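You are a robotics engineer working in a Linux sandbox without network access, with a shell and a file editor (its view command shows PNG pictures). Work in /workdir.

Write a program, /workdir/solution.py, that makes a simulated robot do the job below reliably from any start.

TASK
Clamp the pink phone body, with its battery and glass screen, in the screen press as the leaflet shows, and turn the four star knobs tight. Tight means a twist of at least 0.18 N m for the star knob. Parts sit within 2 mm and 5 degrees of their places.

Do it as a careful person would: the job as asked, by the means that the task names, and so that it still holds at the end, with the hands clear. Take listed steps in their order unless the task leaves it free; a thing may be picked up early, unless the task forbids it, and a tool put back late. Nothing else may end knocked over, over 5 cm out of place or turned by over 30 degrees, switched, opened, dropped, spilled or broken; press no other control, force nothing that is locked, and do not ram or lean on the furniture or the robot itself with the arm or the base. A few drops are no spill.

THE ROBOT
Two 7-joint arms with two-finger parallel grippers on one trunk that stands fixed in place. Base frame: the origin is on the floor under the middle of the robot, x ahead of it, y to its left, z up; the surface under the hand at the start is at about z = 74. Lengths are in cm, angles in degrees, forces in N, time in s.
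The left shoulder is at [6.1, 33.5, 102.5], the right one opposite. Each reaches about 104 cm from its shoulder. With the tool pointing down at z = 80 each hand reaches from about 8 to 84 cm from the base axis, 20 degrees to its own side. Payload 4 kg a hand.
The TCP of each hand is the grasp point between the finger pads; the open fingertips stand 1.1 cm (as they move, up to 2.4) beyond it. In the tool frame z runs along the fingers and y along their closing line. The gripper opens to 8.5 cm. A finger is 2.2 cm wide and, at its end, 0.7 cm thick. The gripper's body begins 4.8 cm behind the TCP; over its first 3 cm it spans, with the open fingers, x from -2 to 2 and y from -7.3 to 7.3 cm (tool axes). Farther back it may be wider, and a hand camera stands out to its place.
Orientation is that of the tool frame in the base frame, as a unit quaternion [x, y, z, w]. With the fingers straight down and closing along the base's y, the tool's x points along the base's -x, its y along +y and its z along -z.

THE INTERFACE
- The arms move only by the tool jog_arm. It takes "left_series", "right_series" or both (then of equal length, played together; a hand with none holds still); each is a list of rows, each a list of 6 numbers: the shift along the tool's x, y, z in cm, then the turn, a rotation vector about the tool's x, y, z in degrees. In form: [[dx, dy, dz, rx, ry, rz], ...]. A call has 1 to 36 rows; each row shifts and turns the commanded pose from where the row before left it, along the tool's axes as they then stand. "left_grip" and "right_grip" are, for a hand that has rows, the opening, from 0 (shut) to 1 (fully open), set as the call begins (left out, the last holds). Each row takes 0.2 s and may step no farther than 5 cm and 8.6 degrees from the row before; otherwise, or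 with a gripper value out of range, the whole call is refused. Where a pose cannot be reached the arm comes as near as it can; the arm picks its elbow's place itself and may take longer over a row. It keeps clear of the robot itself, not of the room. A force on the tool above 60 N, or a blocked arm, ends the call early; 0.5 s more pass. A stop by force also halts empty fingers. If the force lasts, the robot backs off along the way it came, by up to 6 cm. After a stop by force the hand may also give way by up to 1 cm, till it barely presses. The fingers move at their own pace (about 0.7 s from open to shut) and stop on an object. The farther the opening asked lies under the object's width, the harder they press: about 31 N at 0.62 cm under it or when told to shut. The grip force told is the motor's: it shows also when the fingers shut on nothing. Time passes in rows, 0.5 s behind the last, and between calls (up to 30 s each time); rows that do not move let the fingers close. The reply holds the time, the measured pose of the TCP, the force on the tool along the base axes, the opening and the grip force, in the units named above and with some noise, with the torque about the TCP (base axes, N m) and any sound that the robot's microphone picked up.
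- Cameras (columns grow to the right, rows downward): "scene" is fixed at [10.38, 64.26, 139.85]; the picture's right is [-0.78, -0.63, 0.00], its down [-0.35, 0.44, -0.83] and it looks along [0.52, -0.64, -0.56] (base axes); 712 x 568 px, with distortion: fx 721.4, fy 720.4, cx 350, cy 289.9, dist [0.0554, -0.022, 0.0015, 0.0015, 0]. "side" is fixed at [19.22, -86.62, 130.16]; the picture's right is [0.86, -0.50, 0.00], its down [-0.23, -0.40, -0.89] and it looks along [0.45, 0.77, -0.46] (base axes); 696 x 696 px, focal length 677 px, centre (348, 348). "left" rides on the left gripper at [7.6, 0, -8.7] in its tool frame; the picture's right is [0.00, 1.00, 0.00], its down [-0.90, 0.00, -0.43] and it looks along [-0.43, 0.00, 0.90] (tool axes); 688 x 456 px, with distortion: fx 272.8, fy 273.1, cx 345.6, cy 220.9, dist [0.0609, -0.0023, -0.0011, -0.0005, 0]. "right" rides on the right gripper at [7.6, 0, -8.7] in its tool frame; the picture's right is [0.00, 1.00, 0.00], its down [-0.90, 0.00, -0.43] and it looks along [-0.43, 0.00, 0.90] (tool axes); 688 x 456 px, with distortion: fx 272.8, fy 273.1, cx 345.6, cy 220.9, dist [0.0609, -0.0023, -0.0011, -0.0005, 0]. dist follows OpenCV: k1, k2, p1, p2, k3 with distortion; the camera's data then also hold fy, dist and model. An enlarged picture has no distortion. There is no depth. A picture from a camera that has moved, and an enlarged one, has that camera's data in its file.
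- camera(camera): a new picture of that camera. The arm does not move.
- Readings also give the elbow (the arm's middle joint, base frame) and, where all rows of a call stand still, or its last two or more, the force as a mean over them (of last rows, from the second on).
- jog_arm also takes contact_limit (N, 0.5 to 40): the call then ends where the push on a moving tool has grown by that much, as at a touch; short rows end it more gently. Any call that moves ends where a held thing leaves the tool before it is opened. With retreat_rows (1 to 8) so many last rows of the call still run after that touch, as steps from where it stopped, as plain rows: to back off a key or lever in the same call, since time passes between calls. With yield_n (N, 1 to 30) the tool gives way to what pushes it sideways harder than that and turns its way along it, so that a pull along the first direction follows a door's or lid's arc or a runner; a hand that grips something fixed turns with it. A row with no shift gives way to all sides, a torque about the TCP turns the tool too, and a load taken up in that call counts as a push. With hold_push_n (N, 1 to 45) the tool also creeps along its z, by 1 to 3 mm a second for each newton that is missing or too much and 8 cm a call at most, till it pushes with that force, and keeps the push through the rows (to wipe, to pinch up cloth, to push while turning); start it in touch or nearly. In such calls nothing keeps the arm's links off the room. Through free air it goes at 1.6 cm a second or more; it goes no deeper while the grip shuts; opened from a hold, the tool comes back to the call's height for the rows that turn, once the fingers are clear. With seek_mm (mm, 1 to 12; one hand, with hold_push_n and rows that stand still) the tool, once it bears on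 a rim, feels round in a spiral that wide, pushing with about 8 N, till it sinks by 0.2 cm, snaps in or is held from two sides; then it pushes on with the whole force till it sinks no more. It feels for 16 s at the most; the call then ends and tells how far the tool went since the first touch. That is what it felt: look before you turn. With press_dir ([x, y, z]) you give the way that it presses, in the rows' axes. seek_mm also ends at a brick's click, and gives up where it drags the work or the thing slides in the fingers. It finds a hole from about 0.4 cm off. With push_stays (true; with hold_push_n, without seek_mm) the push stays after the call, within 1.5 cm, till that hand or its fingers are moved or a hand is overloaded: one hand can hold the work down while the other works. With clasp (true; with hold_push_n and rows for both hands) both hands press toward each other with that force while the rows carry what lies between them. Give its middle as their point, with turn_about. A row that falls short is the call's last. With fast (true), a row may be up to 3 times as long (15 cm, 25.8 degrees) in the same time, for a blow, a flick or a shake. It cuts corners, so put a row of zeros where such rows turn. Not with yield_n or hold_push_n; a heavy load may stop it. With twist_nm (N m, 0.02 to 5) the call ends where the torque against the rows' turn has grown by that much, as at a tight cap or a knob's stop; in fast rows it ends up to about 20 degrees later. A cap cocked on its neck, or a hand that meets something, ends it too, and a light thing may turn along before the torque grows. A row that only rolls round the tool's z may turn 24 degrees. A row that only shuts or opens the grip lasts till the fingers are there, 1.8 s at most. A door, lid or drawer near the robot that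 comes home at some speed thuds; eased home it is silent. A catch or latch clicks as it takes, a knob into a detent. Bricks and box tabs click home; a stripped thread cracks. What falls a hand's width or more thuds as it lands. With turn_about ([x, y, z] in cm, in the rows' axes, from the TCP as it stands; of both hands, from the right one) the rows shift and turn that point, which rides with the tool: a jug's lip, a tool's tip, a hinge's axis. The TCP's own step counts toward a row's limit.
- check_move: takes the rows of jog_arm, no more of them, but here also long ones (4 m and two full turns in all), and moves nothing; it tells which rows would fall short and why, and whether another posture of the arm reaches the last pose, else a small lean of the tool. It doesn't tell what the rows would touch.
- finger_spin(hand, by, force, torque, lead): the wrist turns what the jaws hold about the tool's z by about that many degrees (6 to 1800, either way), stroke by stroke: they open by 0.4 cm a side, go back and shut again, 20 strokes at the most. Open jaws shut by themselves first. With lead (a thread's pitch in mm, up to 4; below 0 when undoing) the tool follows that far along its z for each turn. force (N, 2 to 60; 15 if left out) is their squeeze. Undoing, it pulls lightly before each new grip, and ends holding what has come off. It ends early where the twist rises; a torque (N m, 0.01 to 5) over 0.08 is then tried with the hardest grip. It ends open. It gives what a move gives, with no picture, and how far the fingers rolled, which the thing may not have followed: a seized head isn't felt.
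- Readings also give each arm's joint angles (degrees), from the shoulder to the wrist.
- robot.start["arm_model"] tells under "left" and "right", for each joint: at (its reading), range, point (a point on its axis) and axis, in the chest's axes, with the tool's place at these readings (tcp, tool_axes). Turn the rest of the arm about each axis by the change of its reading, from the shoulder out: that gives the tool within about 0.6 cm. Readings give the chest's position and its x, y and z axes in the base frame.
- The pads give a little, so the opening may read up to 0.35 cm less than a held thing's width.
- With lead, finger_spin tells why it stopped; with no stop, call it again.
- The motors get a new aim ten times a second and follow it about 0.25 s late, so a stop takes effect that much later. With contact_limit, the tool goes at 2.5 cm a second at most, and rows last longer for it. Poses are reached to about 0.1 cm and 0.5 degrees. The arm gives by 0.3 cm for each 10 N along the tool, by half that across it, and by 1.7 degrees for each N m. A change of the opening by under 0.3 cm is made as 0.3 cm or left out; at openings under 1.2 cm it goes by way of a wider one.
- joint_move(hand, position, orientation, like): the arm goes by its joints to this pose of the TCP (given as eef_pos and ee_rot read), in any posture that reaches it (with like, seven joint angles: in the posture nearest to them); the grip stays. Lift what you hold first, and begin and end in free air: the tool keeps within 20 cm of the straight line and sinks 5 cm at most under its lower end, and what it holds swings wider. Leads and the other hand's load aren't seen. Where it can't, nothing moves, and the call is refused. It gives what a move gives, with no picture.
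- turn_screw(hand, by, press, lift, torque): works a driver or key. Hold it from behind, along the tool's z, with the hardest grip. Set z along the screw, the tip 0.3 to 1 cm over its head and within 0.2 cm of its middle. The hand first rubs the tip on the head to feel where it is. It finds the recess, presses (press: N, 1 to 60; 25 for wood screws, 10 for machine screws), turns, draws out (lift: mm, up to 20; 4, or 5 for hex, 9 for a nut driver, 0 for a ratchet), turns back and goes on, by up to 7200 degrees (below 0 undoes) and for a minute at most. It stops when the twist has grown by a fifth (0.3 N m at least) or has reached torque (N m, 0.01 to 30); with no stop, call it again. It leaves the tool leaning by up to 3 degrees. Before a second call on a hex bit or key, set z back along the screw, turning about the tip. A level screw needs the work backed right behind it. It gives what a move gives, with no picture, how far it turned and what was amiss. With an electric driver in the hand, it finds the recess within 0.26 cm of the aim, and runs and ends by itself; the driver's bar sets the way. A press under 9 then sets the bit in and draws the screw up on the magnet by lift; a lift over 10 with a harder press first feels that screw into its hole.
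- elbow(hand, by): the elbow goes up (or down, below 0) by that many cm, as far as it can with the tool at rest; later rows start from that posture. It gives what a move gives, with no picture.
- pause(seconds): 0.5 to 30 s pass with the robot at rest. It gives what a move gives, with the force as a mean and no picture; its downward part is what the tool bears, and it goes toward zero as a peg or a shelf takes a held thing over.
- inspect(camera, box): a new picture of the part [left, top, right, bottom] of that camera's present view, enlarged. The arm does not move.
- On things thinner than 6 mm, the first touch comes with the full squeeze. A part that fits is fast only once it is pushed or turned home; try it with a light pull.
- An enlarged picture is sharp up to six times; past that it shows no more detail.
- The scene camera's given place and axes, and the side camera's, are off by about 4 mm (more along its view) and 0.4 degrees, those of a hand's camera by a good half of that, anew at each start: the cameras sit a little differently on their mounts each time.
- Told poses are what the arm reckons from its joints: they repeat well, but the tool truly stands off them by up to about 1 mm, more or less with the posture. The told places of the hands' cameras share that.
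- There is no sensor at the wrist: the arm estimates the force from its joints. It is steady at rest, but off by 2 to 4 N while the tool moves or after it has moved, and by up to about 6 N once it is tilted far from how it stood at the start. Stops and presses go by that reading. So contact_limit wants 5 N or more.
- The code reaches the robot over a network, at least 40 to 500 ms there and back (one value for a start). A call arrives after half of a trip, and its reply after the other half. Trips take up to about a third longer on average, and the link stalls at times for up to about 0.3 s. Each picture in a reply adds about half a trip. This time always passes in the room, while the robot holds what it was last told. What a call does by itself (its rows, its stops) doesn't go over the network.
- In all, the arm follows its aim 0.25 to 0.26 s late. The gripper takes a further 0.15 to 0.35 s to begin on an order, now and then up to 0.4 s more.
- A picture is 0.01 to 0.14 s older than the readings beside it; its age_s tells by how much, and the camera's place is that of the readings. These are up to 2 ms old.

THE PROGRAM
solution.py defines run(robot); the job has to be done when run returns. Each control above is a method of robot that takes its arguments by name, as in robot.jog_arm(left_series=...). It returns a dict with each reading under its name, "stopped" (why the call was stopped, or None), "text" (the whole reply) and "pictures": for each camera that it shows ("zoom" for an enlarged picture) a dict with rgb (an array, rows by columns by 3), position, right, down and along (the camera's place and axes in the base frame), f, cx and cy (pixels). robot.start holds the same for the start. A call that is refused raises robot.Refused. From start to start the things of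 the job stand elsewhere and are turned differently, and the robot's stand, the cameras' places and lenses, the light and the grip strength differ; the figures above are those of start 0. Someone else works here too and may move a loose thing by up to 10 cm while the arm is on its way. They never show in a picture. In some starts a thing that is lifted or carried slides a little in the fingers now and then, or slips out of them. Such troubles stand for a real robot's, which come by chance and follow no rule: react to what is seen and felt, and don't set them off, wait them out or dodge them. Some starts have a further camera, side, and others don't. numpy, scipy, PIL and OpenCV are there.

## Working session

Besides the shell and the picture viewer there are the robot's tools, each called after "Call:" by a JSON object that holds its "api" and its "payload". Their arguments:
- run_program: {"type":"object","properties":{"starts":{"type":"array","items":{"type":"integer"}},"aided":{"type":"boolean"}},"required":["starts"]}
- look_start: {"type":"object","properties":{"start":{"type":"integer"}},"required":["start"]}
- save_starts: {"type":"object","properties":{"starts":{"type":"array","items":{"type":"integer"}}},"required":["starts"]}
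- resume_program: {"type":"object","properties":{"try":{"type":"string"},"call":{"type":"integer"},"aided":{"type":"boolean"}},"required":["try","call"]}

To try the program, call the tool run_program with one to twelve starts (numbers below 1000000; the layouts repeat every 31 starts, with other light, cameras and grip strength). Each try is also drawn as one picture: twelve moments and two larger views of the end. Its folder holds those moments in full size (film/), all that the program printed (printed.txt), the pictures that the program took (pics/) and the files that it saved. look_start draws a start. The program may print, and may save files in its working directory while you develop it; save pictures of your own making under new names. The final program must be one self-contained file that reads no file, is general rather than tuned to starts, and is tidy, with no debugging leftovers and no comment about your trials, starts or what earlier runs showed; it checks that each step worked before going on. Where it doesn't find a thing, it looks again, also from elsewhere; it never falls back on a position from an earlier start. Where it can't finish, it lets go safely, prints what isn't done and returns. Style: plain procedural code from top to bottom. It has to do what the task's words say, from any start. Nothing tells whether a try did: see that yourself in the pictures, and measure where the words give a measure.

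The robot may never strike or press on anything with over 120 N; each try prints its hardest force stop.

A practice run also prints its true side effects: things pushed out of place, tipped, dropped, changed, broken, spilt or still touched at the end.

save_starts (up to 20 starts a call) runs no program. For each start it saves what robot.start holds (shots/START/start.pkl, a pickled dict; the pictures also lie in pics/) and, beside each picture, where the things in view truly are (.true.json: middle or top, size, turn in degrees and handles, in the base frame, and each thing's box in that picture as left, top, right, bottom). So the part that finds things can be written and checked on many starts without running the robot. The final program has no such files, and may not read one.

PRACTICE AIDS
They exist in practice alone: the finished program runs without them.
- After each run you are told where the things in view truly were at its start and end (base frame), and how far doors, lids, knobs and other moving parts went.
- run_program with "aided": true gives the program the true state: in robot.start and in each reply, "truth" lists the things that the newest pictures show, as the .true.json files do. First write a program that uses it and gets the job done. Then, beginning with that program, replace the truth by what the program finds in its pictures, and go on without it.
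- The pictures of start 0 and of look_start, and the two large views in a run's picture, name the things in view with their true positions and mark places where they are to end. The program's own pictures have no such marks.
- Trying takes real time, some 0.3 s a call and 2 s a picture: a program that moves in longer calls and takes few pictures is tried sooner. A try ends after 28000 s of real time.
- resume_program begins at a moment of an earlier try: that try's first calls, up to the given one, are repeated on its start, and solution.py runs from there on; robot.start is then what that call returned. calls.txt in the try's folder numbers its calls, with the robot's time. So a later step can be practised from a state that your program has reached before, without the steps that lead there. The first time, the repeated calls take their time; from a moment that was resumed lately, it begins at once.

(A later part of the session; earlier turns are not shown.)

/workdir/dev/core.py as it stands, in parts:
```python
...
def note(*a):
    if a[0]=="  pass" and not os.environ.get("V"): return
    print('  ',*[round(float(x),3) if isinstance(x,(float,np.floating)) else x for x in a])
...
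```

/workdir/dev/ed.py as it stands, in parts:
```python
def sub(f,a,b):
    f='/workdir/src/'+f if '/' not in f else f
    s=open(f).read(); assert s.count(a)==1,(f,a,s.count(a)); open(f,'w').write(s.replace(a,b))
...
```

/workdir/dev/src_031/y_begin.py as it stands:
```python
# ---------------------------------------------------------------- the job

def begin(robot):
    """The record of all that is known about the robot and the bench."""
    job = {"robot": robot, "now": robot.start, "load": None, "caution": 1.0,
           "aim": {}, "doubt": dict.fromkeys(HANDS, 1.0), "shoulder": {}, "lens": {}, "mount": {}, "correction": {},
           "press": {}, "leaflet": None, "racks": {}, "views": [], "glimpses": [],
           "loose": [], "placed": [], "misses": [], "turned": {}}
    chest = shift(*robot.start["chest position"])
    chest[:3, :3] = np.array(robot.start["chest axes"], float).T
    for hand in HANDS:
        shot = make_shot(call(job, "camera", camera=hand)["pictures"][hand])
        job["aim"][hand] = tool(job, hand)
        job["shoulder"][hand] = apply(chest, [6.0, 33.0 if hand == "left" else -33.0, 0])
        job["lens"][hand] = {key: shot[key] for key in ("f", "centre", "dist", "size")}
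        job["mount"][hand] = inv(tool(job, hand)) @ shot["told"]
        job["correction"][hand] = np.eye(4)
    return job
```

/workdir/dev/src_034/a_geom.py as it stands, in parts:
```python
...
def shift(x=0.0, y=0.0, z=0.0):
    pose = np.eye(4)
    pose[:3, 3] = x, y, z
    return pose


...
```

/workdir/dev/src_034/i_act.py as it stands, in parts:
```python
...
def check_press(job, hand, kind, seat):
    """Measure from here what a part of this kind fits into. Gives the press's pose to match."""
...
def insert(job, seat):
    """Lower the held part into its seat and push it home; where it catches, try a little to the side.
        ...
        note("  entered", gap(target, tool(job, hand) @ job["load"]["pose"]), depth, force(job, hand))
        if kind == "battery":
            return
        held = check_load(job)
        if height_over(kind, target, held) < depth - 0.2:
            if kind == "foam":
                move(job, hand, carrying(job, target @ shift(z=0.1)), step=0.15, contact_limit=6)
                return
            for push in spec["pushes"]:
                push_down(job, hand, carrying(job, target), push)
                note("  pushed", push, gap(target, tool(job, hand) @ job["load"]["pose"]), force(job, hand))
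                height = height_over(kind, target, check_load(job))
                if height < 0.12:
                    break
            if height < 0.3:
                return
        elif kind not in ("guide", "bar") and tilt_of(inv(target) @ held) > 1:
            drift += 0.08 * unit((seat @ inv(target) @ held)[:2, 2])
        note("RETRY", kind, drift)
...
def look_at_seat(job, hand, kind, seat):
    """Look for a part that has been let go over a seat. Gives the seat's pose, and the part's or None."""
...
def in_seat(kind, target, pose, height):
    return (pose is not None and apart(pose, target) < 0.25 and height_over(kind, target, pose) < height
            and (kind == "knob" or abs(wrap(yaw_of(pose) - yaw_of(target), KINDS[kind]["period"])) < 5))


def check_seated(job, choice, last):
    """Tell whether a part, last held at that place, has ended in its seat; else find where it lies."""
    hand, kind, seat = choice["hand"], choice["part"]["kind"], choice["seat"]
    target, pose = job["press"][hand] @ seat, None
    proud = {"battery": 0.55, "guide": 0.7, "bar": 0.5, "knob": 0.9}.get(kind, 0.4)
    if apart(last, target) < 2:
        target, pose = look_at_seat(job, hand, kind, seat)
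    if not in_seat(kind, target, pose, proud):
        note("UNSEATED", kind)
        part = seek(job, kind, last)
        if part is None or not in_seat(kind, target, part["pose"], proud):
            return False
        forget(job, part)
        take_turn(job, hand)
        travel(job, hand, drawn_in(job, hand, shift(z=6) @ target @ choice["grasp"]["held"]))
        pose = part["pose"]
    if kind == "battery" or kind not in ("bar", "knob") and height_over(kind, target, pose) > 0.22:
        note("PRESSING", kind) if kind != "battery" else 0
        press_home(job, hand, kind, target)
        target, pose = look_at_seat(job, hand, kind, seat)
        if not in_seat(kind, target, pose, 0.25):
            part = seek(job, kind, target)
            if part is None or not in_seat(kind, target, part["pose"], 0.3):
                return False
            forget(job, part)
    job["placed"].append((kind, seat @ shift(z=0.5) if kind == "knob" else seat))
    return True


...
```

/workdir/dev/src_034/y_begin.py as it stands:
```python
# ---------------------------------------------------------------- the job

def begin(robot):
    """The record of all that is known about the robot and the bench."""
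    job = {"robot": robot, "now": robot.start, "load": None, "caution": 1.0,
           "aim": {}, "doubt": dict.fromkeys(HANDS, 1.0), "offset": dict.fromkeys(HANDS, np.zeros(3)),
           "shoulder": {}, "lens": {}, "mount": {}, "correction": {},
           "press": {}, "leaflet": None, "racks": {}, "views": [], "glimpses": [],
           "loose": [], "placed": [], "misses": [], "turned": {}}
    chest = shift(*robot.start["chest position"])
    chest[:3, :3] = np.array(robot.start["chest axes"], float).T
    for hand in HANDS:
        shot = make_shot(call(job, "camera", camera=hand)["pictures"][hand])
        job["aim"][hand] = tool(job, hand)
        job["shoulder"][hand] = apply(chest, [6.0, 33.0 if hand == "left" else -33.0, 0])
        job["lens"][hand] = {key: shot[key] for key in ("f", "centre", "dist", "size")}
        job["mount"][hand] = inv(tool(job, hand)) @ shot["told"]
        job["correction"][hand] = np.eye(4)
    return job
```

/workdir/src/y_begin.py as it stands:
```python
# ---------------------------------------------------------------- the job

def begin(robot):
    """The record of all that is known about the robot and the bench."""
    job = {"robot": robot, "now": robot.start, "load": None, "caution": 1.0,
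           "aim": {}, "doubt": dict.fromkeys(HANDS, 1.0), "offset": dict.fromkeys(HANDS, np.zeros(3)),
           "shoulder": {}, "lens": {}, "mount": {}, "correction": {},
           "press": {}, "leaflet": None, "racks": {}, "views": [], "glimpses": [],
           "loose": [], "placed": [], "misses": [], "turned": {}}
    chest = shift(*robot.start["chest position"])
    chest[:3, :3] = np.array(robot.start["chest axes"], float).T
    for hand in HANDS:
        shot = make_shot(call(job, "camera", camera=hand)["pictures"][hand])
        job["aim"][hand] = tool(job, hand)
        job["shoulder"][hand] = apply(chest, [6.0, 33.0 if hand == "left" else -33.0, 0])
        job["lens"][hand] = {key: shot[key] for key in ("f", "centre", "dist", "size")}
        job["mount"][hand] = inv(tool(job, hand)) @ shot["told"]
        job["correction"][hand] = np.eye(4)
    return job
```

```bash
cd /workdir; cp -r src dev/src_036; cat > /tmp/e.py <<'EOF'
import sys; sys.path.insert(0,'dev')
from ed import *
sub('i_act.py','''                return
            for push in spec["pushes"]:
''','''                return
            if kind == "glass":
                # The phone has play between the guides; its screen goes half of the way with it.
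                target = shift(*job["phone shift"] / 2) @ target
            for push in spec["pushes"]:
''')
sub('i_act.py','''        target, pose = look_at_seat(job, hand, kind, seat)
        if not in_seat(kind, target, pose, 0.25):
''','''        target, pose = look_at_seat(job, hand, kind, seat)
        if kind == "battery":
            job["phone shift"] = np.clip((target - check_press(job, hand, "body", seat) @ seat)[:2, 3], -0.1, 0.1)
            note("  phone shift", job["phone shift"])
        if not in_seat(kind, target, pose, 0.25):
''')
sub('y_begin.py','''"misses": [], "turned": {}}''','''"misses": [], "turned": {}, "phone shift": np.zeros(2)}''')
EOF
python /tmp/e.py; python dev/build.py; python -c "import solution"
```

```text
(no output)
```

Call:
{"api": "run_program", "payload": {"starts": [110,111,112,113,114,115,116,117,118,119,124,125]}}

```text
start 110: the program ran to its end; ended at 1598 s after 1007 calls; force stops 0; side effects: none; picture: runs/037_start110/film.png
truly, at the start (base frame, cm): corner guide middle [42.5, -12.2, 75.2], turned -116.0 degrees; corner guide middle [53.6, -4.9, 75.2], turned -179.0 degrees; corner guide middle [54.2, -15.9, 75.2], turned -66.0 degrees; corner guide middle [69.9, -24.1, 75.2], turned 95.0 degrees; pink phone body middle [45.9, 11.4, 75.3], turned 24.0 degrees; slim battery middle [49.6, 3.2, 75.2], turned 24.0 degrees; glass screen middle [68.2, 23.8, 75.1], turned 4.0 degrees; foam pad middle [68.9, 14.8, 75.3], turned 4.0 degrees; pressure plate middle [53.2, -36.2, 74.5], turned 8.0 degrees; cross bar middle [69.0, -17.9, 74.5], turned 85.0 degrees; cross bar middle [57.9, -44.7, 74.5], turned -102.0 degrees; star knob middle [65.1, -26.2, 75.0], turned -17.0 degrees;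 star knob middle [57.1, -21.5, 75.0], turned -62.0 degrees; star knob middle [83.6, -38.2, 75.0], turned -26.0 degrees; star knob middle [86.7, -32.6, 75.0], turned -80.0 degrees; parts rest middle [47.8, 7.3, 74.5], turned -66.0 degrees
truly, at the end (base frame, cm): corner guide middle [68.1, 1.0, 76.6], turned 0.0 degrees; corner guide middle [62.8, -10.9, 76.6], turned -180.0 degrees; corner guide middle [68.1, -10.9, 76.6], turned -90.0 degrees; corner guide middle [62.8, 1.0, 76.6], turned 90.0 degrees; pink phone body middle [65.4, -5.0, 75.9], turned -90.0 degrees; slim battery middle [65.5, -3.7, 76.1], turned -90.0 degrees; glass screen middle [65.5, -5.0, 76.4], turned -90.0 degrees; foam pad middle [65.4, -5.0, 76.9], turned -90.0 degrees; pressure plate middle [65.5, -5.0, 77.7], turned 90.0 degrees; cross bar middle [65.4, -1.4, 78.7], turned 90.0 degrees; cross bar middle [65.4, -8.6, 78.7], turned -90.0 degrees; star knob middle [60.6, -8.6, 80.2], turned -149.0 degrees; star knob middle [70.2, -8.6, 80.2], turned 148.0 degrees; star knob middle [60.6, -1.4, 80.2], turned -153.0 degrees; star knob middle [70.2, -1.4, 80.2], turned 81.0 degrees; yellow lead middle [45.8, 44.0, 74.2]
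Done: the phone is clamped and the four star knobs are tight.
ttery [60.35 -1.57 83.32]; [202 261s] UNSEATED battery; [215 284s] NOPLAN battery; [215 284s] PUSH battery left [58.72  2.41 77.98] 15 [-2.07 -7.73  0.  ]; [238 356s] NOPLAN battery; [238 356s] NOPLAN battery; [238 356s] PUSH battery right [57.63  2.26 76.42] 0 [-2.05 -7.73  0.  ]; [259 409s] NOPLAN battery; [259 409s] NOPLAN battery; [259 409s] PUSH battery right [57.67 -5.18 76.42] 0 [-2.96 -7.43  0.  ]; [822 1410s] ROUND [45. 40. 36. 44.] [0.03 0.11 0.2  0.13]; [914 1503s] ROUND [40. 18. 23. 19.] [0.35 0.38 0.38 0.37]; [1006 1594s] ROUND [2. 3. 2. 1.] [0.31 0.33 0.3  0.26]; [1007 1598s] END cpu 149 real 2670

start 111: the program ran to its end; ended at 1522 s after 889 calls; force stops 0; side effects: none; picture: runs/037_start111/film.png
truly, at the start (base frame, cm): corner guide middle [72.7, -20.7, 75.2], turned -141.0 degrees; corner guide middle [46.1, -1.1, 75.2], turned -136.0 degrees; corner guide middle [81.6, -33.6, 75.2], turned 41.0 degrees; corner guide middle [67.4, -43.2, 75.2], turned -163.0 degrees; pink phone body middle [43.4, 15.9, 75.3], turned 33.0 degrees; slim battery middle [48.4, 8.4, 75.2], turned 33.0 degrees; glass screen middle [68.5, 22.9, 75.1], turned -4.0 degrees; foam pad middle [67.9, 13.9, 75.3], turned -4.0 degrees; pressure plate middle [43.1, -34.5, 74.5], turned 16.0 degrees; cross bar middle [67.5, -32.4, 74.5], turned -14.0 degrees; cross bar middle [45.1, -11.9, 74.5], turned 112.0 degrees; star knob middle [75.5, -29.6, 75.0], turned 164.0 degrees; star knob middle [54.9, -36.0, 75.0], turned -136.0 degrees; star knob middle [71.5, -1.4, 75.0], turned -27.0 degrees; star knob middle [64.8, -22.5, 75.0], turned 117.0 degrees; purple cell middle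 [56.6, -51.5, 77.6], turned -90.0 degrees
truly, at the end (base frame, cm): corner guide middle [63.2, -11.0, 76.6], turned -90.0 degrees; corner guide middle [57.9, -11.0, 76.6], turned -180.0 degrees; corner guide middle [57.8, 1.0, 76.6], turned 90.0 degrees; corner guide middle [63.2, 1.0, 76.6], turned 0.0 degrees; pink phone body middle [60.5, -4.9, 75.9], turned -90.0 degrees; slim battery middle [60.6, -3.7, 76.1], turned -90.0 degrees; glass screen middle [60.5, -4.9, 76.4], turned -90.0 degrees; foam pad middle [60.5, -4.9, 76.9], turned -90.0 degrees; pressure plate middle [60.6, -4.9, 77.7], turned 90.0 degrees; cross bar middle [60.6, -1.3, 78.7], turned -90.0 degrees; cross bar middle [60.6, -8.6, 78.7], turned 90.0 degrees; star knob middle [65.3, -8.6, 80.2], turned -34.0 degrees; star knob middle [65.3, -1.4, 80.2], turned 95.0 degrees; star knob middle [55.7, -1.4, 80.2], turned -142.0 degrees; star knob middle [55.7, -8.6, 80.2], turned -23.0 degrees; purple cell middle [52.4, -51.5, 77.6], turned -90.0 degrees
Done: the phone is clamped and the four star knobs are tight.
[704 1296s] ROUND [39. 38. 45. 39.] [0.17 0.16 0.13 0.18]; [796 1406s] ROUND [22. 19. 18. 17.] [0.32 0.34 0.36 0.34]; [888 1517s] ROUND [2. 2. 3. 2.] [0.34 0.35 0.31 0.28]; [889 1522s] END cpu 63 real 2562

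start 112: the program ran to its end; ended at 1572 s after 1153 calls; force stops 0; side effects: none; picture: runs/037_start112/film.png
truly, at the start (base frame, cm): corner guide middle [78.8, -36.7, 75.2], turned 163.0 degrees; corner guide middle [51.7, -45.3, 75.2], turned 118.0 degrees; corner guide middle [59.1, -19.6, 75.2], turned 94.0 degrees; corner guide middle [74.3, -12.1, 75.2], turned 32.0 degrees; pink phone body middle [42.3, 8.0, 75.3], turned 30.0 degrees; slim battery middle [46.8, 0.2, 75.2], turned 30.0 degrees; glass screen middle [63.4, 26.4, 75.1], turned -10.0 degrees; foam pad middle [61.8, 17.5, 75.3], turned -10.0 degrees; pressure plate middle [61.7, -33.7, 74.5], turned -5.0 degrees; cross bar middle [47.4, -31.4, 74.5], turned -155.0 degrees; cross bar middle [44.7, -15.1, 74.5], turned 99.0 degrees; star knob middle [73.3, -26.3, 75.0], turned 164.0 degrees; star knob middle [66.8, -41.5, 75.0], turned -74.0 degrees; star knob middle [61.2, -25.5, 75.0], turned 72.0 degrees; star knob middle [67.6, -18.6, 75.0], turned 104.0 degrees; purple cell middle [52.4, -51.5, 77.6], turned -90.0 degrees
truly, at the end (base frame, cm): corner guide middle [63.1, -11.0, 76.6], turned -90.0 degrees; corner guide middle [57.7, -11.0, 76.6], turned 180.0 degrees; corner guide middle [57.8, 1.0, 76.6], turned 89.0 degrees; corner guide middle [63.1, 1.0, 76.6], turned -1.0 degrees; pink phone body middle [60.5, -5.1, 75.9], turned -90.0 degrees; slim battery middle [60.5, -3.9, 76.1], turned -90.0 degrees; glass screen middle [60.5, -5.1, 76.4], turned -90.0 degrees; foam pad middle [60.4, -5.1, 76.9], turned -90.0 degrees; pressure plate middle [60.5, -5.0, 77.7], turned 90.0 degrees; cross bar middle [60.5, -1.4, 78.7], turned -90.0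 degrees; cross bar middle [60.5, -8.6, 78.7], turned 89.0 degrees; star knob middle [55.6, -8.6, 80.2], turned 31.0 degrees; star knob middle [65.2, -8.6, 80.2], turned 145.0 degrees; star knob middle [55.6, -1.4, 80.2], turned -24.0 degrees; star knob middle [65.2, -1.4, 80.2], turned -29.0 degrees; yellow lead middle [40.8, 44.0, 74.2]
Done: the phone is clamped and the four star knobs are tight.
[699 1120s] ROUND [38. 37. 38. 35.] [0.16 0.11 0.18 0.21]; [790 1209s] ROUND [23. 22. 13. 26.] [0.36 0.37 0.27 0.33]; [880 1298s] ROUND [ 1.  1. 13.  2.] [0.22 0.21 0.43 0.33]; [971 1392s] ROUND [3. 3. 1. 1.] [0.3  0.35 0.15 0.29]; [1060 1477s] ROUND [1. 0. 1. 1.] [0.17 0.27 0.19 0.31]; [1152 1568s] ROUND [1. 1. 1. 1.] [0.21 0.31 0.28 0.26]; [1153 1572s] END cpu 68 real 2733

start 113: the program ran to its end; ended at 1854 s after 1060 calls; force stops 0; side effects: none; picture: runs/037_start113/film.png
truly, at the start (base frame, cm): corner guide middle [49.6, 7.7, 75.2], turned 95.0 degrees; corner guide middle [50.4, -1.8, 75.2], turned 63.0 degrees; corner guide middle [66.1, -25.9, 75.2], turned 23.0 degrees; corner guide middle [71.9, -13.2, 75.2], turned -94.0 degrees; pink phone body middle [48.6, 40.5, 75.3], turned 29.0 degrees; slim battery middle [52.9, 32.6, 75.2], turned 29.0 degrees; glass screen middle [68.7, 39.8, 75.1], turned -9.0 degrees; foam pad middle [67.2, 30.9, 75.3], turned -9.0 degrees; pressure plate middle [41.9, -11.8, 74.5], turned 114.0 degrees; cross bar middle [54.7, -18.7, 74.5], turned -158.0 degrees; cross bar middle [70.6, -7.0, 74.5], turned -112.0 degrees; star knob middle [66.5, -15.1, 75.0], turned -139.0 degrees; star knob middle [83.6, -26.0, 75.0], turned 45.0 degrees; star knob middle [73.1, -26.2, 75.0], turned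 -36.0 degrees; star knob middle [74.0, 8.2, 75.0], turned -39.0 degrees; parts rest middle [50.7, 36.6, 74.5], turned -61.0 degrees
truly, at the end (base frame, cm): corner guide middle [57.8, 4.0, 76.6], turned -179.0 degrees; corner guide middle [57.8, 15.9, 76.6], turned 90.0 degrees; corner guide middle [63.2, 15.9, 76.6], turned 0.0 degrees; corner guide middle [63.2, 4.0, 76.6], turned -90.0 degrees; pink phone body middle [60.6, 10.0, 75.9], turned -90.0 degrees; slim battery middle [60.6, 11.1, 76.1], turned -90.0 degrees; glass screen middle [60.5, 9.9, 76.4], turned -90.0 degrees; foam pad middle [60.4, 10.0, 76.9], turned -90.0 degrees; pressure plate middle [60.5, 10.0, 77.7], turned 90.0 degrees; cross bar middle [60.5, 13.5, 78.7], turned -90.0 degrees; cross bar middle [60.5, 6.4, 78.7], turned -91.0 degrees; star knob middle [65.3, 6.4, 80.2], turned 98.0 degrees; star knob middle [55.7, 13.5, 80.2], turned -77.0 degrees; star knob middle [55.7, 6.3, 80.2], turned -137.0 degrees; star knob middle [65.3, 13.6, 80.2], turned 106.0 degrees; purple cell middle [52.4, -44.5, 77.6], turned -90.0 degrees
Done: the phone is clamped and the four star knobs are tight.
0 293s] SLIPPED body [50.1  36.33 83.03]; [182 297s] UNSEATED body; [205 340s] SLIPPED body [52.59 30.6  83.05]; [207 343s] UNSEATED body; [229 384s] ASIDE body [44.47 12.   74.  ] 0 0.0; [310 510s] SLIPPED glass [64.91 26.4  82.93]; [312 514s] UNSEATED glass; [334 556s] ASIDE glass [44.47 12.   74.  ] 0 0.0; [399 653s] SLIPPED plate [ 41.91 -11.78  78.1 ]; [401 656s] UNSEATED plate; [493 810s] AGAIN knob; [875 1632s] ROUND [42. 44. 42. 39.] [0.14 0.16 0.14 0.12]; [967 1741s] ROUND [19. 18. 19. 23.] [0.37 0.36 0.37 0.39]; [1059 1850s] ROUND [4. 4. 5. 3.] [0.32 0.39 0.36 0.29]; [1060 1854s] END cpu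 126 real 2810

start 114: the program ran to its end; ended at 1576 s after 1073 calls; force stops 0; side effects: none; picture: runs/037_start114/film.png
truly, at the start (base frame, cm): corner guide middle [48.2, 15.2, 75.2], turned 68.0 degrees; corner guide middle [46.3, -29.2, 75.2], turned 69.0 degrees; corner guide middle [54.4, 11.5, 75.2], turned 12.0 degrees; corner guide middle [54.8, -18.2, 75.2], turned 156.0 degrees; pink phone body middle [55.0, 32.7, 75.3], turned -22.0 degrees; slim battery middle [51.7, 24.3, 75.2], turned -22.0 degrees; glass screen middle [75.2, 34.0, 75.1], turned -20.0 degrees; foam pad middle [72.1, 25.6, 75.3], turned -20.0 degrees; pressure plate middle [41.9, 4.5, 74.5], turned 156.0 degrees; cross bar middle [84.1, -28.3, 74.5], turned 178.0 degrees; cross bar middle [66.1, -16.7, 74.5], turned 160.0 degrees; star knob middle [79.6, -20.6, 75.0], turned 0.0 degrees; star knob middle [59.4, -23.9, 75.0], turned 78.0 degrees; star knob middle [76.7, -11.0, 75.0], turned 141.0 degrees; star knob middle [73.9, -29.1, 75.0], turned 143.0 degrees; parts rest middle [53.3, 28.5, 74.5], turned -112.0 degrees
truly, at the end (base frame, cm): corner guide middle [68.3, -0.9, 76.6], turned -90.0 degrees; corner guide middle [62.9, 11.0, 76.6], turned 90.0 degrees; corner guide middle [68.3, 11.0, 76.6], turned 0.0 degrees; corner guide middle [62.9, -0.9, 76.6], turned -180.0 degrees; pink phone body middle [65.5, 5.0, 75.9], turned -90.0 degrees; slim battery middle [65.5, 6.3, 76.1], turned -90.0 degrees; glass screen middle [65.5, 5.0, 76.4], turned -90.0 degrees; foam pad middle [65.5, 5.0, 76.9], turned -90.0 degrees; pressure plate middle [65.5, 5.0, 77.7], turned 90.0 degrees; cross bar middle [65.5, 8.6, 78.7], turned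 -90.0 degrees; cross bar middle [65.6, 1.4, 78.7], turned 90.0 degrees; star knob middle [70.4, 1.5, 80.2], turned 141.0 degrees; star knob middle [60.8, 8.7, 80.2], turned -12.0 degrees; star knob middle [70.4, 8.7, 80.2], turned 44.0 degrees; star knob middle [60.8, 1.5, 80.2], turned 40.0 degrees; purple cell middle [57.4, -45.5, 77.6], turned -90.0 degrees
Done: the phone is clamped and the four star knobs are tight.
[75 100s] MISSED guide; [76 102s] AGAIN guide; [796 1297s] ROUND [44. 40. 44. 37.] [0.18 0.12 0.07 0.16]; [888 1390s] ROUND [10. 16. 44. 18.] [0.32 0.26 0.26 0.29]; [980 1479s] ROUND [1. 1. 7. 2.] [0.21 0.3  0.25 0.33]; [1072 1572s] ROUND [1. 1. 1. 1.] [0.34 0.31 0.26 0.34]; [1073 1576s] END cpu 80 real 2755

start 115: the program ran to its end; ended at 1851 s after 1129 calls; force stops 0; side effects: none; picture: runs/037_start115/film.png
truly, at the start (base frame, cm): corner guide middle [79.6, 19.5, 75.2], turned 131.0 degrees; corner guide middle [83.5, -8.3, 75.2], turned 77.0 degrees; corner guide middle [46.3, 22.4, 75.2], turned -128.0 degrees; corner guide middle [37.8, -2.4, 75.2], turned 60.0 degrees; pink phone body middle [51.7, 39.7, 75.3], turned 14.0 degrees; slim battery middle [53.9, 31.0, 75.2], turned 14.0 degrees; glass screen middle [71.3, 41.3, 75.1], turned 19.0 degrees; foam pad middle [74.3, 32.8, 75.3], turned 19.0 degrees; pressure plate middle [49.4, -20.8, 74.5], turned -57.0 degrees; cross bar middle [49.6, 5.4, 74.5], turned -138.0 degrees; cross bar middle [65.9, -7.2, 74.5], turned -171.0 degrees; star knob middle [68.2, -16.4, 75.0], turned 100.0 degrees; star knob middle [57.3, -3.9, 75.0], turned -76.0 degrees; star knob middle [58.7, -11.5, 75.0], turned 105.0 degrees; star knob middle [73.7, -5.4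, 75.0], turned 113.0 degrees; parts rest middle [52.8, 35.4, 74.5], turned -76.0 degrees
truly, at the end (base frame, cm): corner guide middle [68.2, 9.0, 76.6], turned -90.0 degrees; corner guide middle [68.2, 21.0, 76.6], turned 0.0 degrees; corner guide middle [62.9, 9.0, 76.6], turned -180.0 degrees; corner guide middle [62.8, 21.0, 76.6], turned 89.0 degrees; pink phone body middle [65.6, 14.9, 75.9], turned -90.0 degrees; slim battery middle [65.6, 16.1, 76.1], turned -90.0 degrees; glass screen middle [65.5, 15.0, 76.4], turned -90.0 degrees; foam pad middle [65.5, 15.1, 76.9], turned -90.0 degrees; pressure plate middle [65.5, 15.0, 77.7], turned -90.0 degrees; cross bar middle [65.5, 18.6, 78.7], turned -90.0 degrees; cross bar middle [65.5, 11.4, 78.7], turned -90.0 degrees; star knob middle [60.7, 11.4, 80.2], turned -45.0 degrees; star knob middle [60.7, 18.6, 80.2], turned 141.0 degrees; star knob middle [70.3, 18.6, 80.2], turned -73.0 degrees; star knob middle [70.3, 11.4, 80.2], turned -44.0 degrees; purple cell middle [57.4, -43.5, 77.6], turned -90.0 degrees
Done: the phone is clamped and the four star knobs are tight.
[108 166s] RETRY guide [0. 0.]; [118 175s] RETRY guide [0. 0.]; [425 644s] SLIPPED knob [ 58.8  -10.43  85.89]; [427 648s] UNSEATED knob; [450 698s] ASIDE knob [49.47 13.07 75.42] 88 0.3; [479 758s] ASIDE knob [53.49 21.09 74.28] 28 0.0; [507 821s] ASIDE knob [53.47 13.09 73.95] 0 0.0; [849 1538s] ROUND [45. 45. 45. 45.] [-0.03  0.01 -0.02  0.07]; [937 1635s] ROUND [45. 45. 45. 46.] [-0.03  0.02 -0.01 -0.  ]; [1040 1749s] ROUND [36.  1.  1.  1.] [0.25 0.38 0.36 0.38]; [1128 1848s] ROUND [0. 1. 2. 2.] [0.44 0.3  0.39 0.43]; [1129 1851s] END cpu 107 real 2907

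start 116: the program ran to its end; ended at 1387 s after 904 calls; force stops 0; side effects: none; picture: runs/037_start116/film.png
truly, at the start (base frame, cm): corner guide middle [47.5, 15.3, 75.2], turned -23.0 degrees; corner guide middle [50.3, 3.0, 75.2], turned 77.0 degrees; corner guide middle [44.6, 9.4, 75.2], turned -63.0 degrees; corner guide middle [49.3, -16.4, 75.2], turned 71.0 degrees; pink phone body middle [44.6, 37.5, 75.3], turned -9.0 degrees; slim battery middle [43.2, 28.6, 75.2], turned -9.0 degrees; glass screen middle [68.7, 46.9, 75.1], turned -20.0 degrees; foam pad middle [65.6, 38.4, 75.3], turned -20.0 degrees; pressure plate middle [44.9, -4.1, 74.5], turned 175.0 degrees; cross bar middle [58.9, -9.2, 74.5], turned 57.0 degrees; cross bar middle [79.0, -13.0, 74.5], turned 78.0 degrees; star knob middle [43.1, -17.7, 75.0], turned 108.0 degrees; star knob middle [68.5, -8.5, 75.0], turned -179.0 degrees; star knob middle [74.3, 26.0, 75.0], turned -36.0 degrees; star knob middle [67.7, 0.8, 75.0], turned -115.0 degrees; parts rest middle [43.9, 33.0, 74.5], turned -99.0 degrees
truly, at the end (base frame, cm): corner guide middle [63.2, 21.0, 76.6], turned 0.0 degrees; corner guide middle [57.9, 20.9, 76.6], turned 90.0 degrees; corner guide middle [63.2, 9.0, 76.6], turned -90.0 degrees; corner guide middle [57.9, 9.0, 76.6], turned -180.0 degrees; pink phone body middle [60.6, 14.9, 75.9], turned -90.0 degrees; slim battery middle [60.7, 16.0, 76.1], turned -90.0 degrees; glass screen middle [60.5, 15.0, 76.4], turned -90.0 degrees; foam pad middle [60.6, 14.9, 76.9], turned -90.0 degrees; pressure plate middle [60.5, 15.0, 77.7], turned 90.0 degrees; cross bar middle [60.6, 18.6, 78.7], turned 90.0 degrees; cross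 bar middle [60.5, 11.4, 78.7], turned 90.0 degrees; star knob middle [55.7, 11.4, 80.2], turned -11.0 degrees; star knob middle [55.7, 18.6, 80.2], turned 40.0 degrees; star knob middle [65.3, 11.4, 80.2], turned 107.0 degrees; star knob middle [65.3, 18.6, 80.2], turned 112.0 degrees; purple cell middle [52.4, -43.5, 77.6], turned -90.0 degrees
Done: the phone is clamped and the four star knobs are tight.
[8 17s] POSTURE left [-18.0, 13.6, 0.5, 102.9, 0.2, 63.6, 110.6]; [719 1197s] ROUND [43. 40. 39. 44.] [0.17 0.22 0.12 0.16]; [811 1290s] ROUND [15. 18. 20. 18.] [0.36 0.33 0.39 0.39]; [903 1384s] ROUND [3. 2. 2. 1.] [0.45 0.38 0.33 0.35]; [904 1387s] END cpu 59 real 2394

start 117: the program ran to its end; ended at 1752 s after 904 calls; force stops 0; side effects: none; picture: runs/037_start117/film.png
truly, at the start (base frame, cm): corner guide middle [46.6, 2.2, 75.2], turned 1.0 degrees; corner guide middle [48.6, 9.8, 75.2], turned 153.0 degrees; corner guide middle [67.4, -24.5, 75.2], turned -44.0 degrees; corner guide middle [58.1, -33.4, 75.2], turned -167.0 degrees; pink phone body middle [53.2, 26.8, 75.3], turned -10.0 degrees; slim battery middle [51.7, 17.9, 75.2], turned -10.0 degrees; glass screen middle [67.9, 25.3, 75.1], turned -10.0 degrees; foam pad middle [66.5, 16.5, 75.3], turned -10.0 degrees; pressure plate middle [46.2, -28.4, 74.5], turned 9.0 degrees; cross bar middle [40.0, 0.2, 74.5], turned 28.0 degrees; cross bar middle [71.6, -32.6, 74.5], turned 87.0 degrees; star knob middle [73.1, -17.8, 75.0], turned -58.0 degrees; star knob middle [71.7, -10.7, 75.0], turned 93.0 degrees; star knob middle [73.9, 8.8, 75.0], turned -178.0 degrees; star knob middle [38.2, -9.3, 75.0], turned -95.0 degrees; parts rest middle [52.5, 22.4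, 74.5], turned -100.0 degrees
truly, at the end (base frame, cm): corner guide middle [63.2, 5.9, 76.6], turned 0.0 degrees; corner guide middle [57.8, -6.0, 76.6], turned 180.0 degrees; corner guide middle [63.2, -6.0, 76.6], turned -90.0 degrees; corner guide middle [57.9, 5.9, 76.6], turned 90.0 degrees; pink phone body middle [60.4, -0.1, 75.9], turned -90.0 degrees; slim battery middle [60.5, 1.1, 76.1], turned -90.0 degrees; glass screen middle [60.5, -0.1, 76.4], turned -90.0 degrees; foam pad middle [60.6, 0.0, 76.9], turned -90.0 degrees; pressure plate middle [60.6, 0.0, 77.7], turned 90.0 degrees; cross bar middle [60.5, 3.6, 78.7], turned 90.0 degrees; cross bar middle [60.6, -3.6, 78.7], turned 89.0 degrees; star knob middle [65.3, -3.6, 80.2], turned 153.0 degrees; star knob middle [65.3, 3.6, 80.2], turned -22.0 degrees; star knob middle [55.7, 3.6, 80.2], turned 35.0 degrees; star knob middle [55.7, -3.6, 80.2], turned 150.0 degrees; purple cell middle [52.4, -46.5, 77.6], turned -90.0 degrees
Done: the phone is clamped and the four star knobs are tight.
[719 1488s] ROUND [43. 37. 42. 38.] [0.15 0.29 0.15 0.25]; [811 1618s] ROUND [16. 20. 17. 23.] [0.38 0.36 0.33 0.39]; [903 1748s] ROUND [3. 5. 4. 3.] [0.42 0.36 0.39 0.45]; [904 1752s] END cpu 60 real 2759

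start 118: the program ran to its end; ended at 2223 s after 2071 calls; force stops 0; side effects: none; picture: runs/037_start118/film.png
truly, at the start (base frame, cm): corner guide middle [73.6, -7.1, 75.2], turned -67.0 degrees; corner guide middle [75.6, -33.7, 75.2], turned 140.0 degrees; corner guide middle [72.8, -13.0, 75.2], turned -75.0 degrees; corner guide middle [49.6, -31.9, 75.2], turned 41.0 degrees; pink phone body middle [42.9, 19.0, 75.3], turned -28.0 degrees; slim battery middle [38.7, 11.1, 75.2], turned -28.0 degrees; glass screen middle [67.2, 22.1, 75.1], turned -18.0 degrees; foam pad middle [64.3, 13.6, 75.3], turned -18.0 degrees; pressure plate middle [66.8, -25.2, 74.5], turned -89.0 degrees; cross bar middle [89.3, -36.3, 74.5], turned 29.0 degrees; cross bar middle [56.6, -32.4, 74.5], turned 160.0 degrees; star knob middle [67.7, -44.2, 75.0], turned 34.0 degrees; star knob middle [46.1, -40.2, 75.0], turned 43.0 degrees; star knob middle [55.9, -20.4, 75.0], turned -90.0 degrees; star knob middle [41.1, -15.1, 75.0], turned 17.0 degrees; parts rest middle [40.8, 15.1, 74.5], turned -118.0 degrees
truly, at the end (base frame, cm): corner guide middle [57.8, 1.0, 76.6], turned 90.0 degrees; corner guide middle [57.8, -11.0, 76.6], turned -180.0 degrees; corner guide middle [63.2, -11.0, 76.6], turned -90.0 degrees; corner guide middle [63.2, 1.0, 76.6], turned 0.0 degrees; pink phone body middle [60.6, -5.0, 75.9], turned -90.0 degrees; slim battery middle [60.6, -5.3, 76.3], turned -89.0 degrees; glass screen middle [60.5, -5.0, 76.7], turned 90.0 degrees; foam pad middle [64.3, 13.6, 75.3], turned -18.0 degrees; pressure plate middle [66.8, -25.2, 74.5], turned -89.0 degrees; cross bar middle [89.3, -36.3, 74.5], turned 29.0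 degrees; cross bar middle [56.6, -32.4, 74.5], turned 160.0 degrees; star knob middle [67.7, -44.2, 75.0], turned 34.0 degrees; star knob middle [46.1, -40.2, 75.0], turned 43.0 degrees; star knob middle [55.9, -20.4, 75.0], turned -90.0 degrees; star knob middle [41.1, -15.1, 75.0], turned 17.0 degrees; purple cell middle [52.4, -51.5, 77.6], turned -90.0 degrees
Not finished: the glass screen could not be put in its place. Still to do: glass screen, foam pad, pressure plate, cross bar, star knob, tightening the star knobs.
.38 -20.61  -0.2 ]; [1873 1907s] RETRY glass [-0.  0.]; [1874 1908s] SLID glass [  0.09  -0.01   0.06   0.11 -20.56  -0.15]; [1883 1915s] RETRY glass [-0.  0.]; [1884 1917s] SLID glass [  0.07  -0.02   0.06   0.42 -20.64  -0.2 ]; [1895 1926s] RETRY glass [-0.  0.]; [1896 1927s] AWKWARD; [1896 1927s] ASIDE glass [44.52 -2.99 74.04] 0 0.0; [1927 1972s] UNSEATED glass; [1950 2020s] ASIDE glass [44.52 -2.99 74.01] 0 0.0; [1982 2062s] UNSEATED glass; [2004 2104s] ASIDE glass [44.52 -2.99 74.04] 0 0.0; [2035 2151s] UNSEATED glass; [2057 2195s] MISSED glass; [2058 2196s] AGAIN glass; [2071 2223s] END cpu 159 real 3996

start 119: the program ran to its end; ended at 1481 s after 931 calls; force stops 0; side effects: none; picture: runs/037_start119/film.png
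truly, at the start (base frame, cm): corner guide middle [46.9, 2.2, 75.2], turned -7.0 degrees; corner guide middle [54.5, -2.6, 75.2], turned 28.0 degrees; corner guide middle [45.9, 17.6, 75.2], turned 167.0 degrees; corner guide middle [46.3, -6.6, 75.2], turned -38.0 degrees; pink phone body middle [58.2, 39.0, 75.3], turned 5.0 degrees; slim battery middle [59.1, 30.0, 75.2], turned 5.0 degrees; glass screen middle [73.3, 39.0, 75.1], turned -8.0 degrees; foam pad middle [72.2, 30.1, 75.3], turned -8.0 degrees; pressure plate middle [63.4, -18.2, 74.5], turned 94.0 degrees; cross bar middle [75.0, 0.5, 74.5], turned -179.0 degrees; cross bar middle [75.1, -23.4, 74.5], turned -95.0 degrees; star knob middle [54.1, 9.7, 75.0], turned 79.0 degrees; star knob middle [69.7, -6.9, 75.0], turned -104.0 degrees; star knob middle [57.2, -29.4, 75.0], turned -144.0 degrees; star knob middle [85.7, -18.9, 75.0], turned -146.0 degrees; parts rest middle [58.7, 34.5, 74.5], turned -85.0 degrees
truly, at the end (base frame, cm): corner guide middle [68.2, 4.0, 76.6], turned -90.0 degrees; corner guide middle [62.9, 16.0, 76.6], turned 90.0 degrees; corner guide middle [62.9, 4.0, 76.6], turned -180.0 degrees; corner guide middle [68.2, 16.0, 76.6], turned 0.0 degrees; pink phone body middle [65.5, 9.9, 75.9], turned -90.0 degrees; slim battery middle [65.5, 11.1, 76.1], turned -90.0 degrees; glass screen middle [65.6, 10.0, 76.4], turned -90.0 degrees; foam pad middle [65.6, 9.9, 76.9], turned -90.0 degrees; pressure plate middle [65.6, 10.0, 77.7], turned 90.0 degrees; cross bar middle [65.6, 13.6, 78.7], turned 90.0 degrees; cross bar middle [65.6, 6.3, 78.7], turned -90.0 degrees; star knob middle [70.3, 13.6, 80.2], turned -80.0 degrees; star knob middle [60.7, 13.6, 80.2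], turned 84.0 degrees; star knob middle [60.7, 6.4, 80.2], turned 93.0 degrees; star knob middle [70.3, 6.4, 80.2], turned 94.0 degrees; purple cell middle [57.4, -44.5, 77.6], turned -90.0 degrees
Done: the phone is clamped and the four star knobs are tight.
[108 153s] RETRY guide [0. 0.]; [133 185s] MISSED guide; [134 186s] AGAIN guide; [754 1295s] ROUND [43. 40. 40. 44.] [0.15 0.12 0.13 0.15]; [842 1386s] ROUND [19. 25. 23. 31.] [0.44 0.41 0.42 0.47]; [930 1477s] ROUND [10.  8. 10.  4.] [0.43 0.4  0.41 0.5 ]; [931 1481s] END cpu 75 real 2440

start 124: the program ran to its end; ended at 1573 s after 1200 calls; force stops 0; side effects: none; picture: runs/037_start124/film.png
truly, at the start (base frame, cm): corner guide middle [84.9, -25.9, 75.2], turned -129.0 degrees; corner guide middle [75.4, 3.4, 75.2], turned 148.0 degrees; corner guide middle [72.1, -11.4, 75.2], turned 104.0 degrees; corner guide middle [49.2, -25.5, 75.2], turned 4.0 degrees; pink phone body middle [42.9, 14.2, 75.3], turned 25.0 degrees; slim battery middle [46.6, 6.0, 75.2], turned 25.0 degrees; glass screen middle [65.5, 28.4, 75.1], turned -8.0 degrees; foam pad middle [64.3, 19.5, 75.3], turned -8.0 degrees; pressure plate middle [57.4, -20.0, 74.5], turned -81.0 degrees; cross bar middle [69.1, -26.4, 74.5], turned -89.0 degrees; cross bar middle [85.5, -37.1, 74.5], turned -4.0 degrees; star knob middle [71.9, 10.3, 75.0], turned 109.0 degrees; star knob middle [56.1, -35.0, 75.0], turned 80.0 degrees; star knob middle [44.8, -16.8, 75.0], turned 60.0 degrees; star knob middle [71.6, -20.3, 75.0], turned 20.0 degrees; parts rest middle [44.7, 10.1, 74.5], turned -65.0 degrees
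truly, at the end (base frame, cm): corner guide middle [63.2, -6.0, 76.6], turned -90.0 degrees; corner guide middle [57.8, -6.0, 76.6], turned 180.0 degrees; corner guide middle [57.9, 6.0, 76.6], turned 90.0 degrees; corner guide middle [63.2, 6.0, 76.6], turned 0.0 degrees; pink phone body middle [60.6, -0.1, 75.9], turned -90.0 degrees; slim battery middle [60.6, 1.1, 76.1], turned -90.0 degrees; glass screen middle [60.5, -0.1, 76.4], turned -90.0 degrees; foam pad middle [60.5, 0.0, 76.9], turned -91.0 degrees; pressure plate middle [60.5, 0.1, 77.7], turned -90.0 degrees; cross bar middle [60.5, -3.6, 78.7], turned -90.0 degrees; cross bar middle [60.6, 3.6, 78.7], turned -91.0 degrees; star knob middle [55.7, 3.6, 80.2], turned -95.0 degrees; star knob middle [55.7, -3.6, 80.2], turned -37.0 degrees; star knob middle [65.3, 3.6, 80.2], turned -80.0 degrees; star knob middle [65.3, -3.6, 80.2], turned -104.0 degrees; purple cell middle [52.4, -46.5, 77.6], turned -90.0 degrees
Done: the phone is clamped and the four star knobs are tight.
[720 1133s] ROUND [36. 42. 38. 36.] [0.15 0.22 0.1  0.15]; [809 1214s] ROUND [16.  7. 17. 26.] [0.26 0.23 0.23 0.41]; [914 1309s] ROUND [ 6.  5. 20.  1.] [0.24 0.32 0.41 0.2 ]; [1002 1391s] ROUND [1. 3. 1. 1.] [0.2  0.33 0.36 0.31]; [1109 1488s] ROUND [ 1. 18.  2.  9.] [0.31 0.31 0.43 0.36]; [1199 1569s] ROUND [1. 1. 2. 0.] [0.21 0.31 0.42 0.29]; [1200 1573s] END cpu 72 real 2759

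start 125: the program ran to its end; ended at 1515 s after 925 calls; force stops 0; side effects: none; picture: runs/037_start125/film.png
truly, at the start (base frame, cm): corner guide middle [53.7, -10.8, 75.2], turned 179.0 degrees; corner guide middle [45.3, -12.1, 75.2], turned -110.0 degrees; corner guide middle [55.6, -16.6, 75.2], turned -104.0 degrees; corner guide middle [70.1, -28.5, 75.2], turned -87.0 degrees; pink phone body middle [50.8, 22.3, 75.3], turned 1.0 degrees; slim battery middle [51.0, 13.3, 75.2], turned 1.0 degrees; glass screen middle [71.1, 23.0, 75.1], turned 19.0 degrees; foam pad middle [74.1, 14.5, 75.3], turned 19.0 degrees; pressure plate middle [46.4, -39.2, 74.5], turned 137.0 degrees; cross bar middle [75.5, -20.4, 74.5], turned -100.0 degrees; cross bar middle [60.2, -24.6, 74.5], turned 44.0 degrees; star knob middle [68.0, -39.8, 75.0], turned 141.0 degrees; star knob middle [51.9, -0.2, 75.0], turned -50.0 degrees; star knob middle [83.2, -26.3, 75.0], turned -123.0 degrees; star knob middle [93.6, -32.6, 75.0], turned -26.0 degrees; purple cell middle [57.4, -51.5, 77.6], turned -90.0 degrees
truly, at the end (base frame, cm): corner guide middle [62.8, -10.9, 76.6], turned -180.0 degrees; corner guide middle [62.7, 1.0, 76.6], turned 90.0 degrees; corner guide middle [68.0, 1.0, 76.6], turned 0.0 degrees; corner guide middle [68.1, -10.9, 76.6], turned -90.0 degrees; pink phone body middle [65.4, -5.0, 75.9], turned -90.0 degrees; slim battery middle [65.4, -3.8, 76.1], turned -90.0 degrees; glass screen middle [65.3, -5.0, 76.4], turned -90.0 degrees; foam pad middle [65.3, -4.9, 76.9], turned -90.0 degrees; pressure plate middle [65.4, -4.9, 77.7], turned -90.0 degrees; cross bar middle [65.4, -8.6, 78.7], turned -90.0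 degrees; cross bar middle [65.3, -1.4, 78.7], turned 91.0 degrees; star knob middle [60.7, -8.6, 80.2], turned 20.0 degrees; star knob middle [70.3, -8.5, 80.2], turned 138.0 degrees; star knob middle [60.6, -1.4, 80.2], turned 75.0 degrees; star knob middle [70.2, -1.3, 80.2], turned -161.0 degrees; yellow lead middle [45.8, 44.0, 74.2]
Done: the phone is clamped and the four star knobs are tight.
[748 1319s] ROUND [45. 44. 42. 45.] [-0.    0.24  0.23  0.16]; [836 1415s] ROUND [42. 25. 21. 23.] [0.37 0.44 0.43 0.36]; [924 1510s] ROUND [3. 2. 8. 2.] [0.38 0.42 0.5  0.39]; [925 1514s] END cpu 60 real 2552
```

```bash
cd /workdir; r=runs/037_start118; awk '/PLAN battery/{f=1} f{print}' $r/log.txt | head -60 | sed 's/  */ /g; s/\[ /[/g; s/ \]/]/g; s/ [0-9]*s\]/]/; s/-0\. /0 /g; s/0\. /0 /g' | cut -c1-130; ls $r | grep dbg_02 | tr '\n' ' '
```

```text
[194] PLAN battery left [0 0 -2.41 0 0 -180.] 5.4 [38.76 11.09 74.95] 0 ['seat']
[196] sight battery [38.75 11.08 74.95] [-0.01 -0.02 0.01 0 0.01 0.04] 0.85 0.81 46.09 0.71
[202] gripped 4.01 32.4 [0.03 0.02 -0.02 -0.08 0.14 -0.02]
[204] held battery [-0.09 -0.02 0.02 -0.1 -1.21 0.05] 0.87 0.8 0.72 4.01
[206] held battery [-0.06 0.01 -0.03 0.05 -0.42 -0.25] 0.8 0.7 0.52 4.01
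[207] press [0.09 0.02 0 0 -0.04 0.] 0.84 0.66 33.99
[211] hover [0 0.04 0.58 0 -0.07 -0.2] [-1. -1.3 -0.5]
[212] <jog_arm> stopped in row 7 (left hand): the force on the tool changed by as much as was asked; the commanded pose now lies o
[212] entered [0.13 0.1 0.4 0.16 -0.56 -0.2] 0.4 [-0.6 -1.6 0.6]
[215] press [0.09 0.04 0 0.02 0.12 0.02] 0.8 0.63 58.84
[216] PLACED battery [0.14 -0.04 -0.01 -0.69 -1.71 0.36] 0.8 0.8 0.44
[220] <jog_arm> stopped in row 13 (left hand): the force on the tool changed by as much as was asked; the commanded pose now lies 
[220] tamped 15 0.26
[224] <jog_arm> stopped in row 14 (left hand): the force on the tool changed by as much as was asked; the commanded pose now lies 
[224] tamped 15 0.12
[228] <jog_arm> stopped in row 13 (left hand): the force on the tool changed by as much as was asked; the commanded pose now lies 
[228] tamped 15 0.36
[232] <jog_arm> stopped in row 18 (left hand): the force on the tool changed by as much as was asked; the commanded pose now lies 
[232] tamped 25 0.24
[236] <jog_arm> stopped in row 18 (left hand): the force on the tool changed by as much as was asked; the commanded pose now lies 
[236] tamped 25 0.13
[240] <jog_arm> stopped in row 17 (left hand): the force on the tool changed by as much as was asked; the commanded pose now lies 
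[240] tamped 25 0.35
[244] <jog_arm> stopped in row 24 (left hand): the force on the tool changed by as much as was asked; the commanded pose now lies 
[244] tamped 36 0.24
[248] <jog_arm> stopped in row 24 (left hand): the force on the tool changed by as much as was asked; the commanded pose now lies 
[248] tamped 36 0.09
[252] <jog_arm> stopped in row 24 (left hand): the force on the tool changed by as much as was asked; the commanded pose now lies 
[252] tamped 36 0.37
[255] press [0.1 0.1 0 0.02 0.06 0.01] 0.75 0.53 56.27
[256] PLACED battery [0.06 0.01 0.01 -1.42 0.09 1.43] 0.61 0.62 0.52
[257] press [0.04 0 0 -0.12 0.27 -0.07] 0.78 0.77 150.74
[257] phone shift [0.1 -0.07]
[257] PLAN glass left [-0.03 0 -1.98 0 0 0.] 7.2 [67.25 22.24 74.94] 0 ['seat']
[259] sight glass [67.2 22.15 74.95] [0.02 0.1 0 0 -0.04 0.01] 0.82 0.73 44.95 1.0
[265] gripped 5.81 40.6 [0.08 0.04 -0.03 -0.32 0.17 0.1]
[267] held glass [-0.01 0.05 -0.03 0 -0.31 0.04] 0.92 0.9 0.96 5.81
[269] held glass [-0.03 -0.01 0.03 0.1 0.07 0.11] 0.89 0.82 0.78 5.81
[270] press [0.04 0 0 -0.1 0.14 0.03] 0.73 0.67 104.32
[274] hover [-0.02 0.03 1.73 0.2 0.29 -0.41] [-1.1 -2.1 -0.6]
[275] entered [-0.04 0.01 0.97 0.2 0.29 -0.41] 1.5 [0.4 -1.6 -0.6]
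[276] held glass [0 -0.01 0.01 -0.02 0.12 -0.15] 0.86 0.8 0.76 5.81
[277] <jog_arm> stopped in row 8 (left hand): the force on the tool changed by as much as was asked; the commanded pose now lies o
[277] pushed 5 [0.01 -0.04 0.45 0.02 0.25 -0.24] [0.2 -1.7 1.1]
[278] held glass [0 0 0 0.08 0.04 0.02] 0.79 0.58 0.77 5.81
[278] RETRY glass [0 0.]
[281] held glass [0 0 0 -0.01 -0.08 0.1] 0.9 0.83 0.77 5.81
[282] press [0.02 -0.01 0 -0.07 0.07 0.02] 0.73 0.53 102.68
[286] hover [-0.06 0.03 1.69 0.04 0.06 -0.1] [-0.7 -2. -1.]
[287] entered [-0.03 -0.02 1. 0.04 0.06 -0.1] 1.5 [0.1 -1.2 -1.3]
[288] held glass [0 -0.01 0.01 0.02 0.1 -0.15] 0.87 0.82 0.77 5.81
[289] <jog_arm> stopped in row 8 (left hand): the force on the tool changed by as much as was asked; the commanded pose now lies o
[289] pushed 5 [-0.04 -0.01 0.45 -0.02 0.23 -0.25] [-0.5 -1.8 0.8]
[290] held glass [0 0 -0.01 0.23 -0.01 -0.02] 0.8 0.6 0.78 5.81
[290] RETRY glass [0 0.]
[293] held glass [0 0.01 0 -0.11 -0.05 0.17] 0.89 0.79 0.78 5.81
[294] press [0.03 0 0 -0.09 0.13 0.12] 0.7 0.55 105.89
[298] hover [0.02 0 1.63 0.09 0.08 0.13] [-0.2 -0.8 -0.7]
[299] entered [0.02 0.01 1.03 0.01 0 0.13] 1.5 [0.6 -0.3 -0.5]
[300] held glass [0 0 0.01 -0.18 0.05 -0.15] 0.88 0.79 0.77 5.81
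dbg_0204_held_battery.jpg dbg_0206_held_battery.jpg dbg_0207_press.jpg dbg_0215_press.jpg dbg_0216_placed_battery.jpg dbg_0255_press.jpg dbg_0256_placed_battery.jpg dbg_0257_press.jpg dbg_0259_sight_glass.jpg dbg_0267_held_glass.jpg dbg_0269_held_glass.jpg dbg_0270_press.jpg dbg_0276_held_glass.jpg dbg_0278_held_glass.jpg dbg_0281_held_glass.jpg dbg_0282_press.jpg dbg_0288_held_glass.jpg dbg_0290_held_glass.jpg dbg_0293_held_glass.jpg dbg_0294_press.jpg 
```

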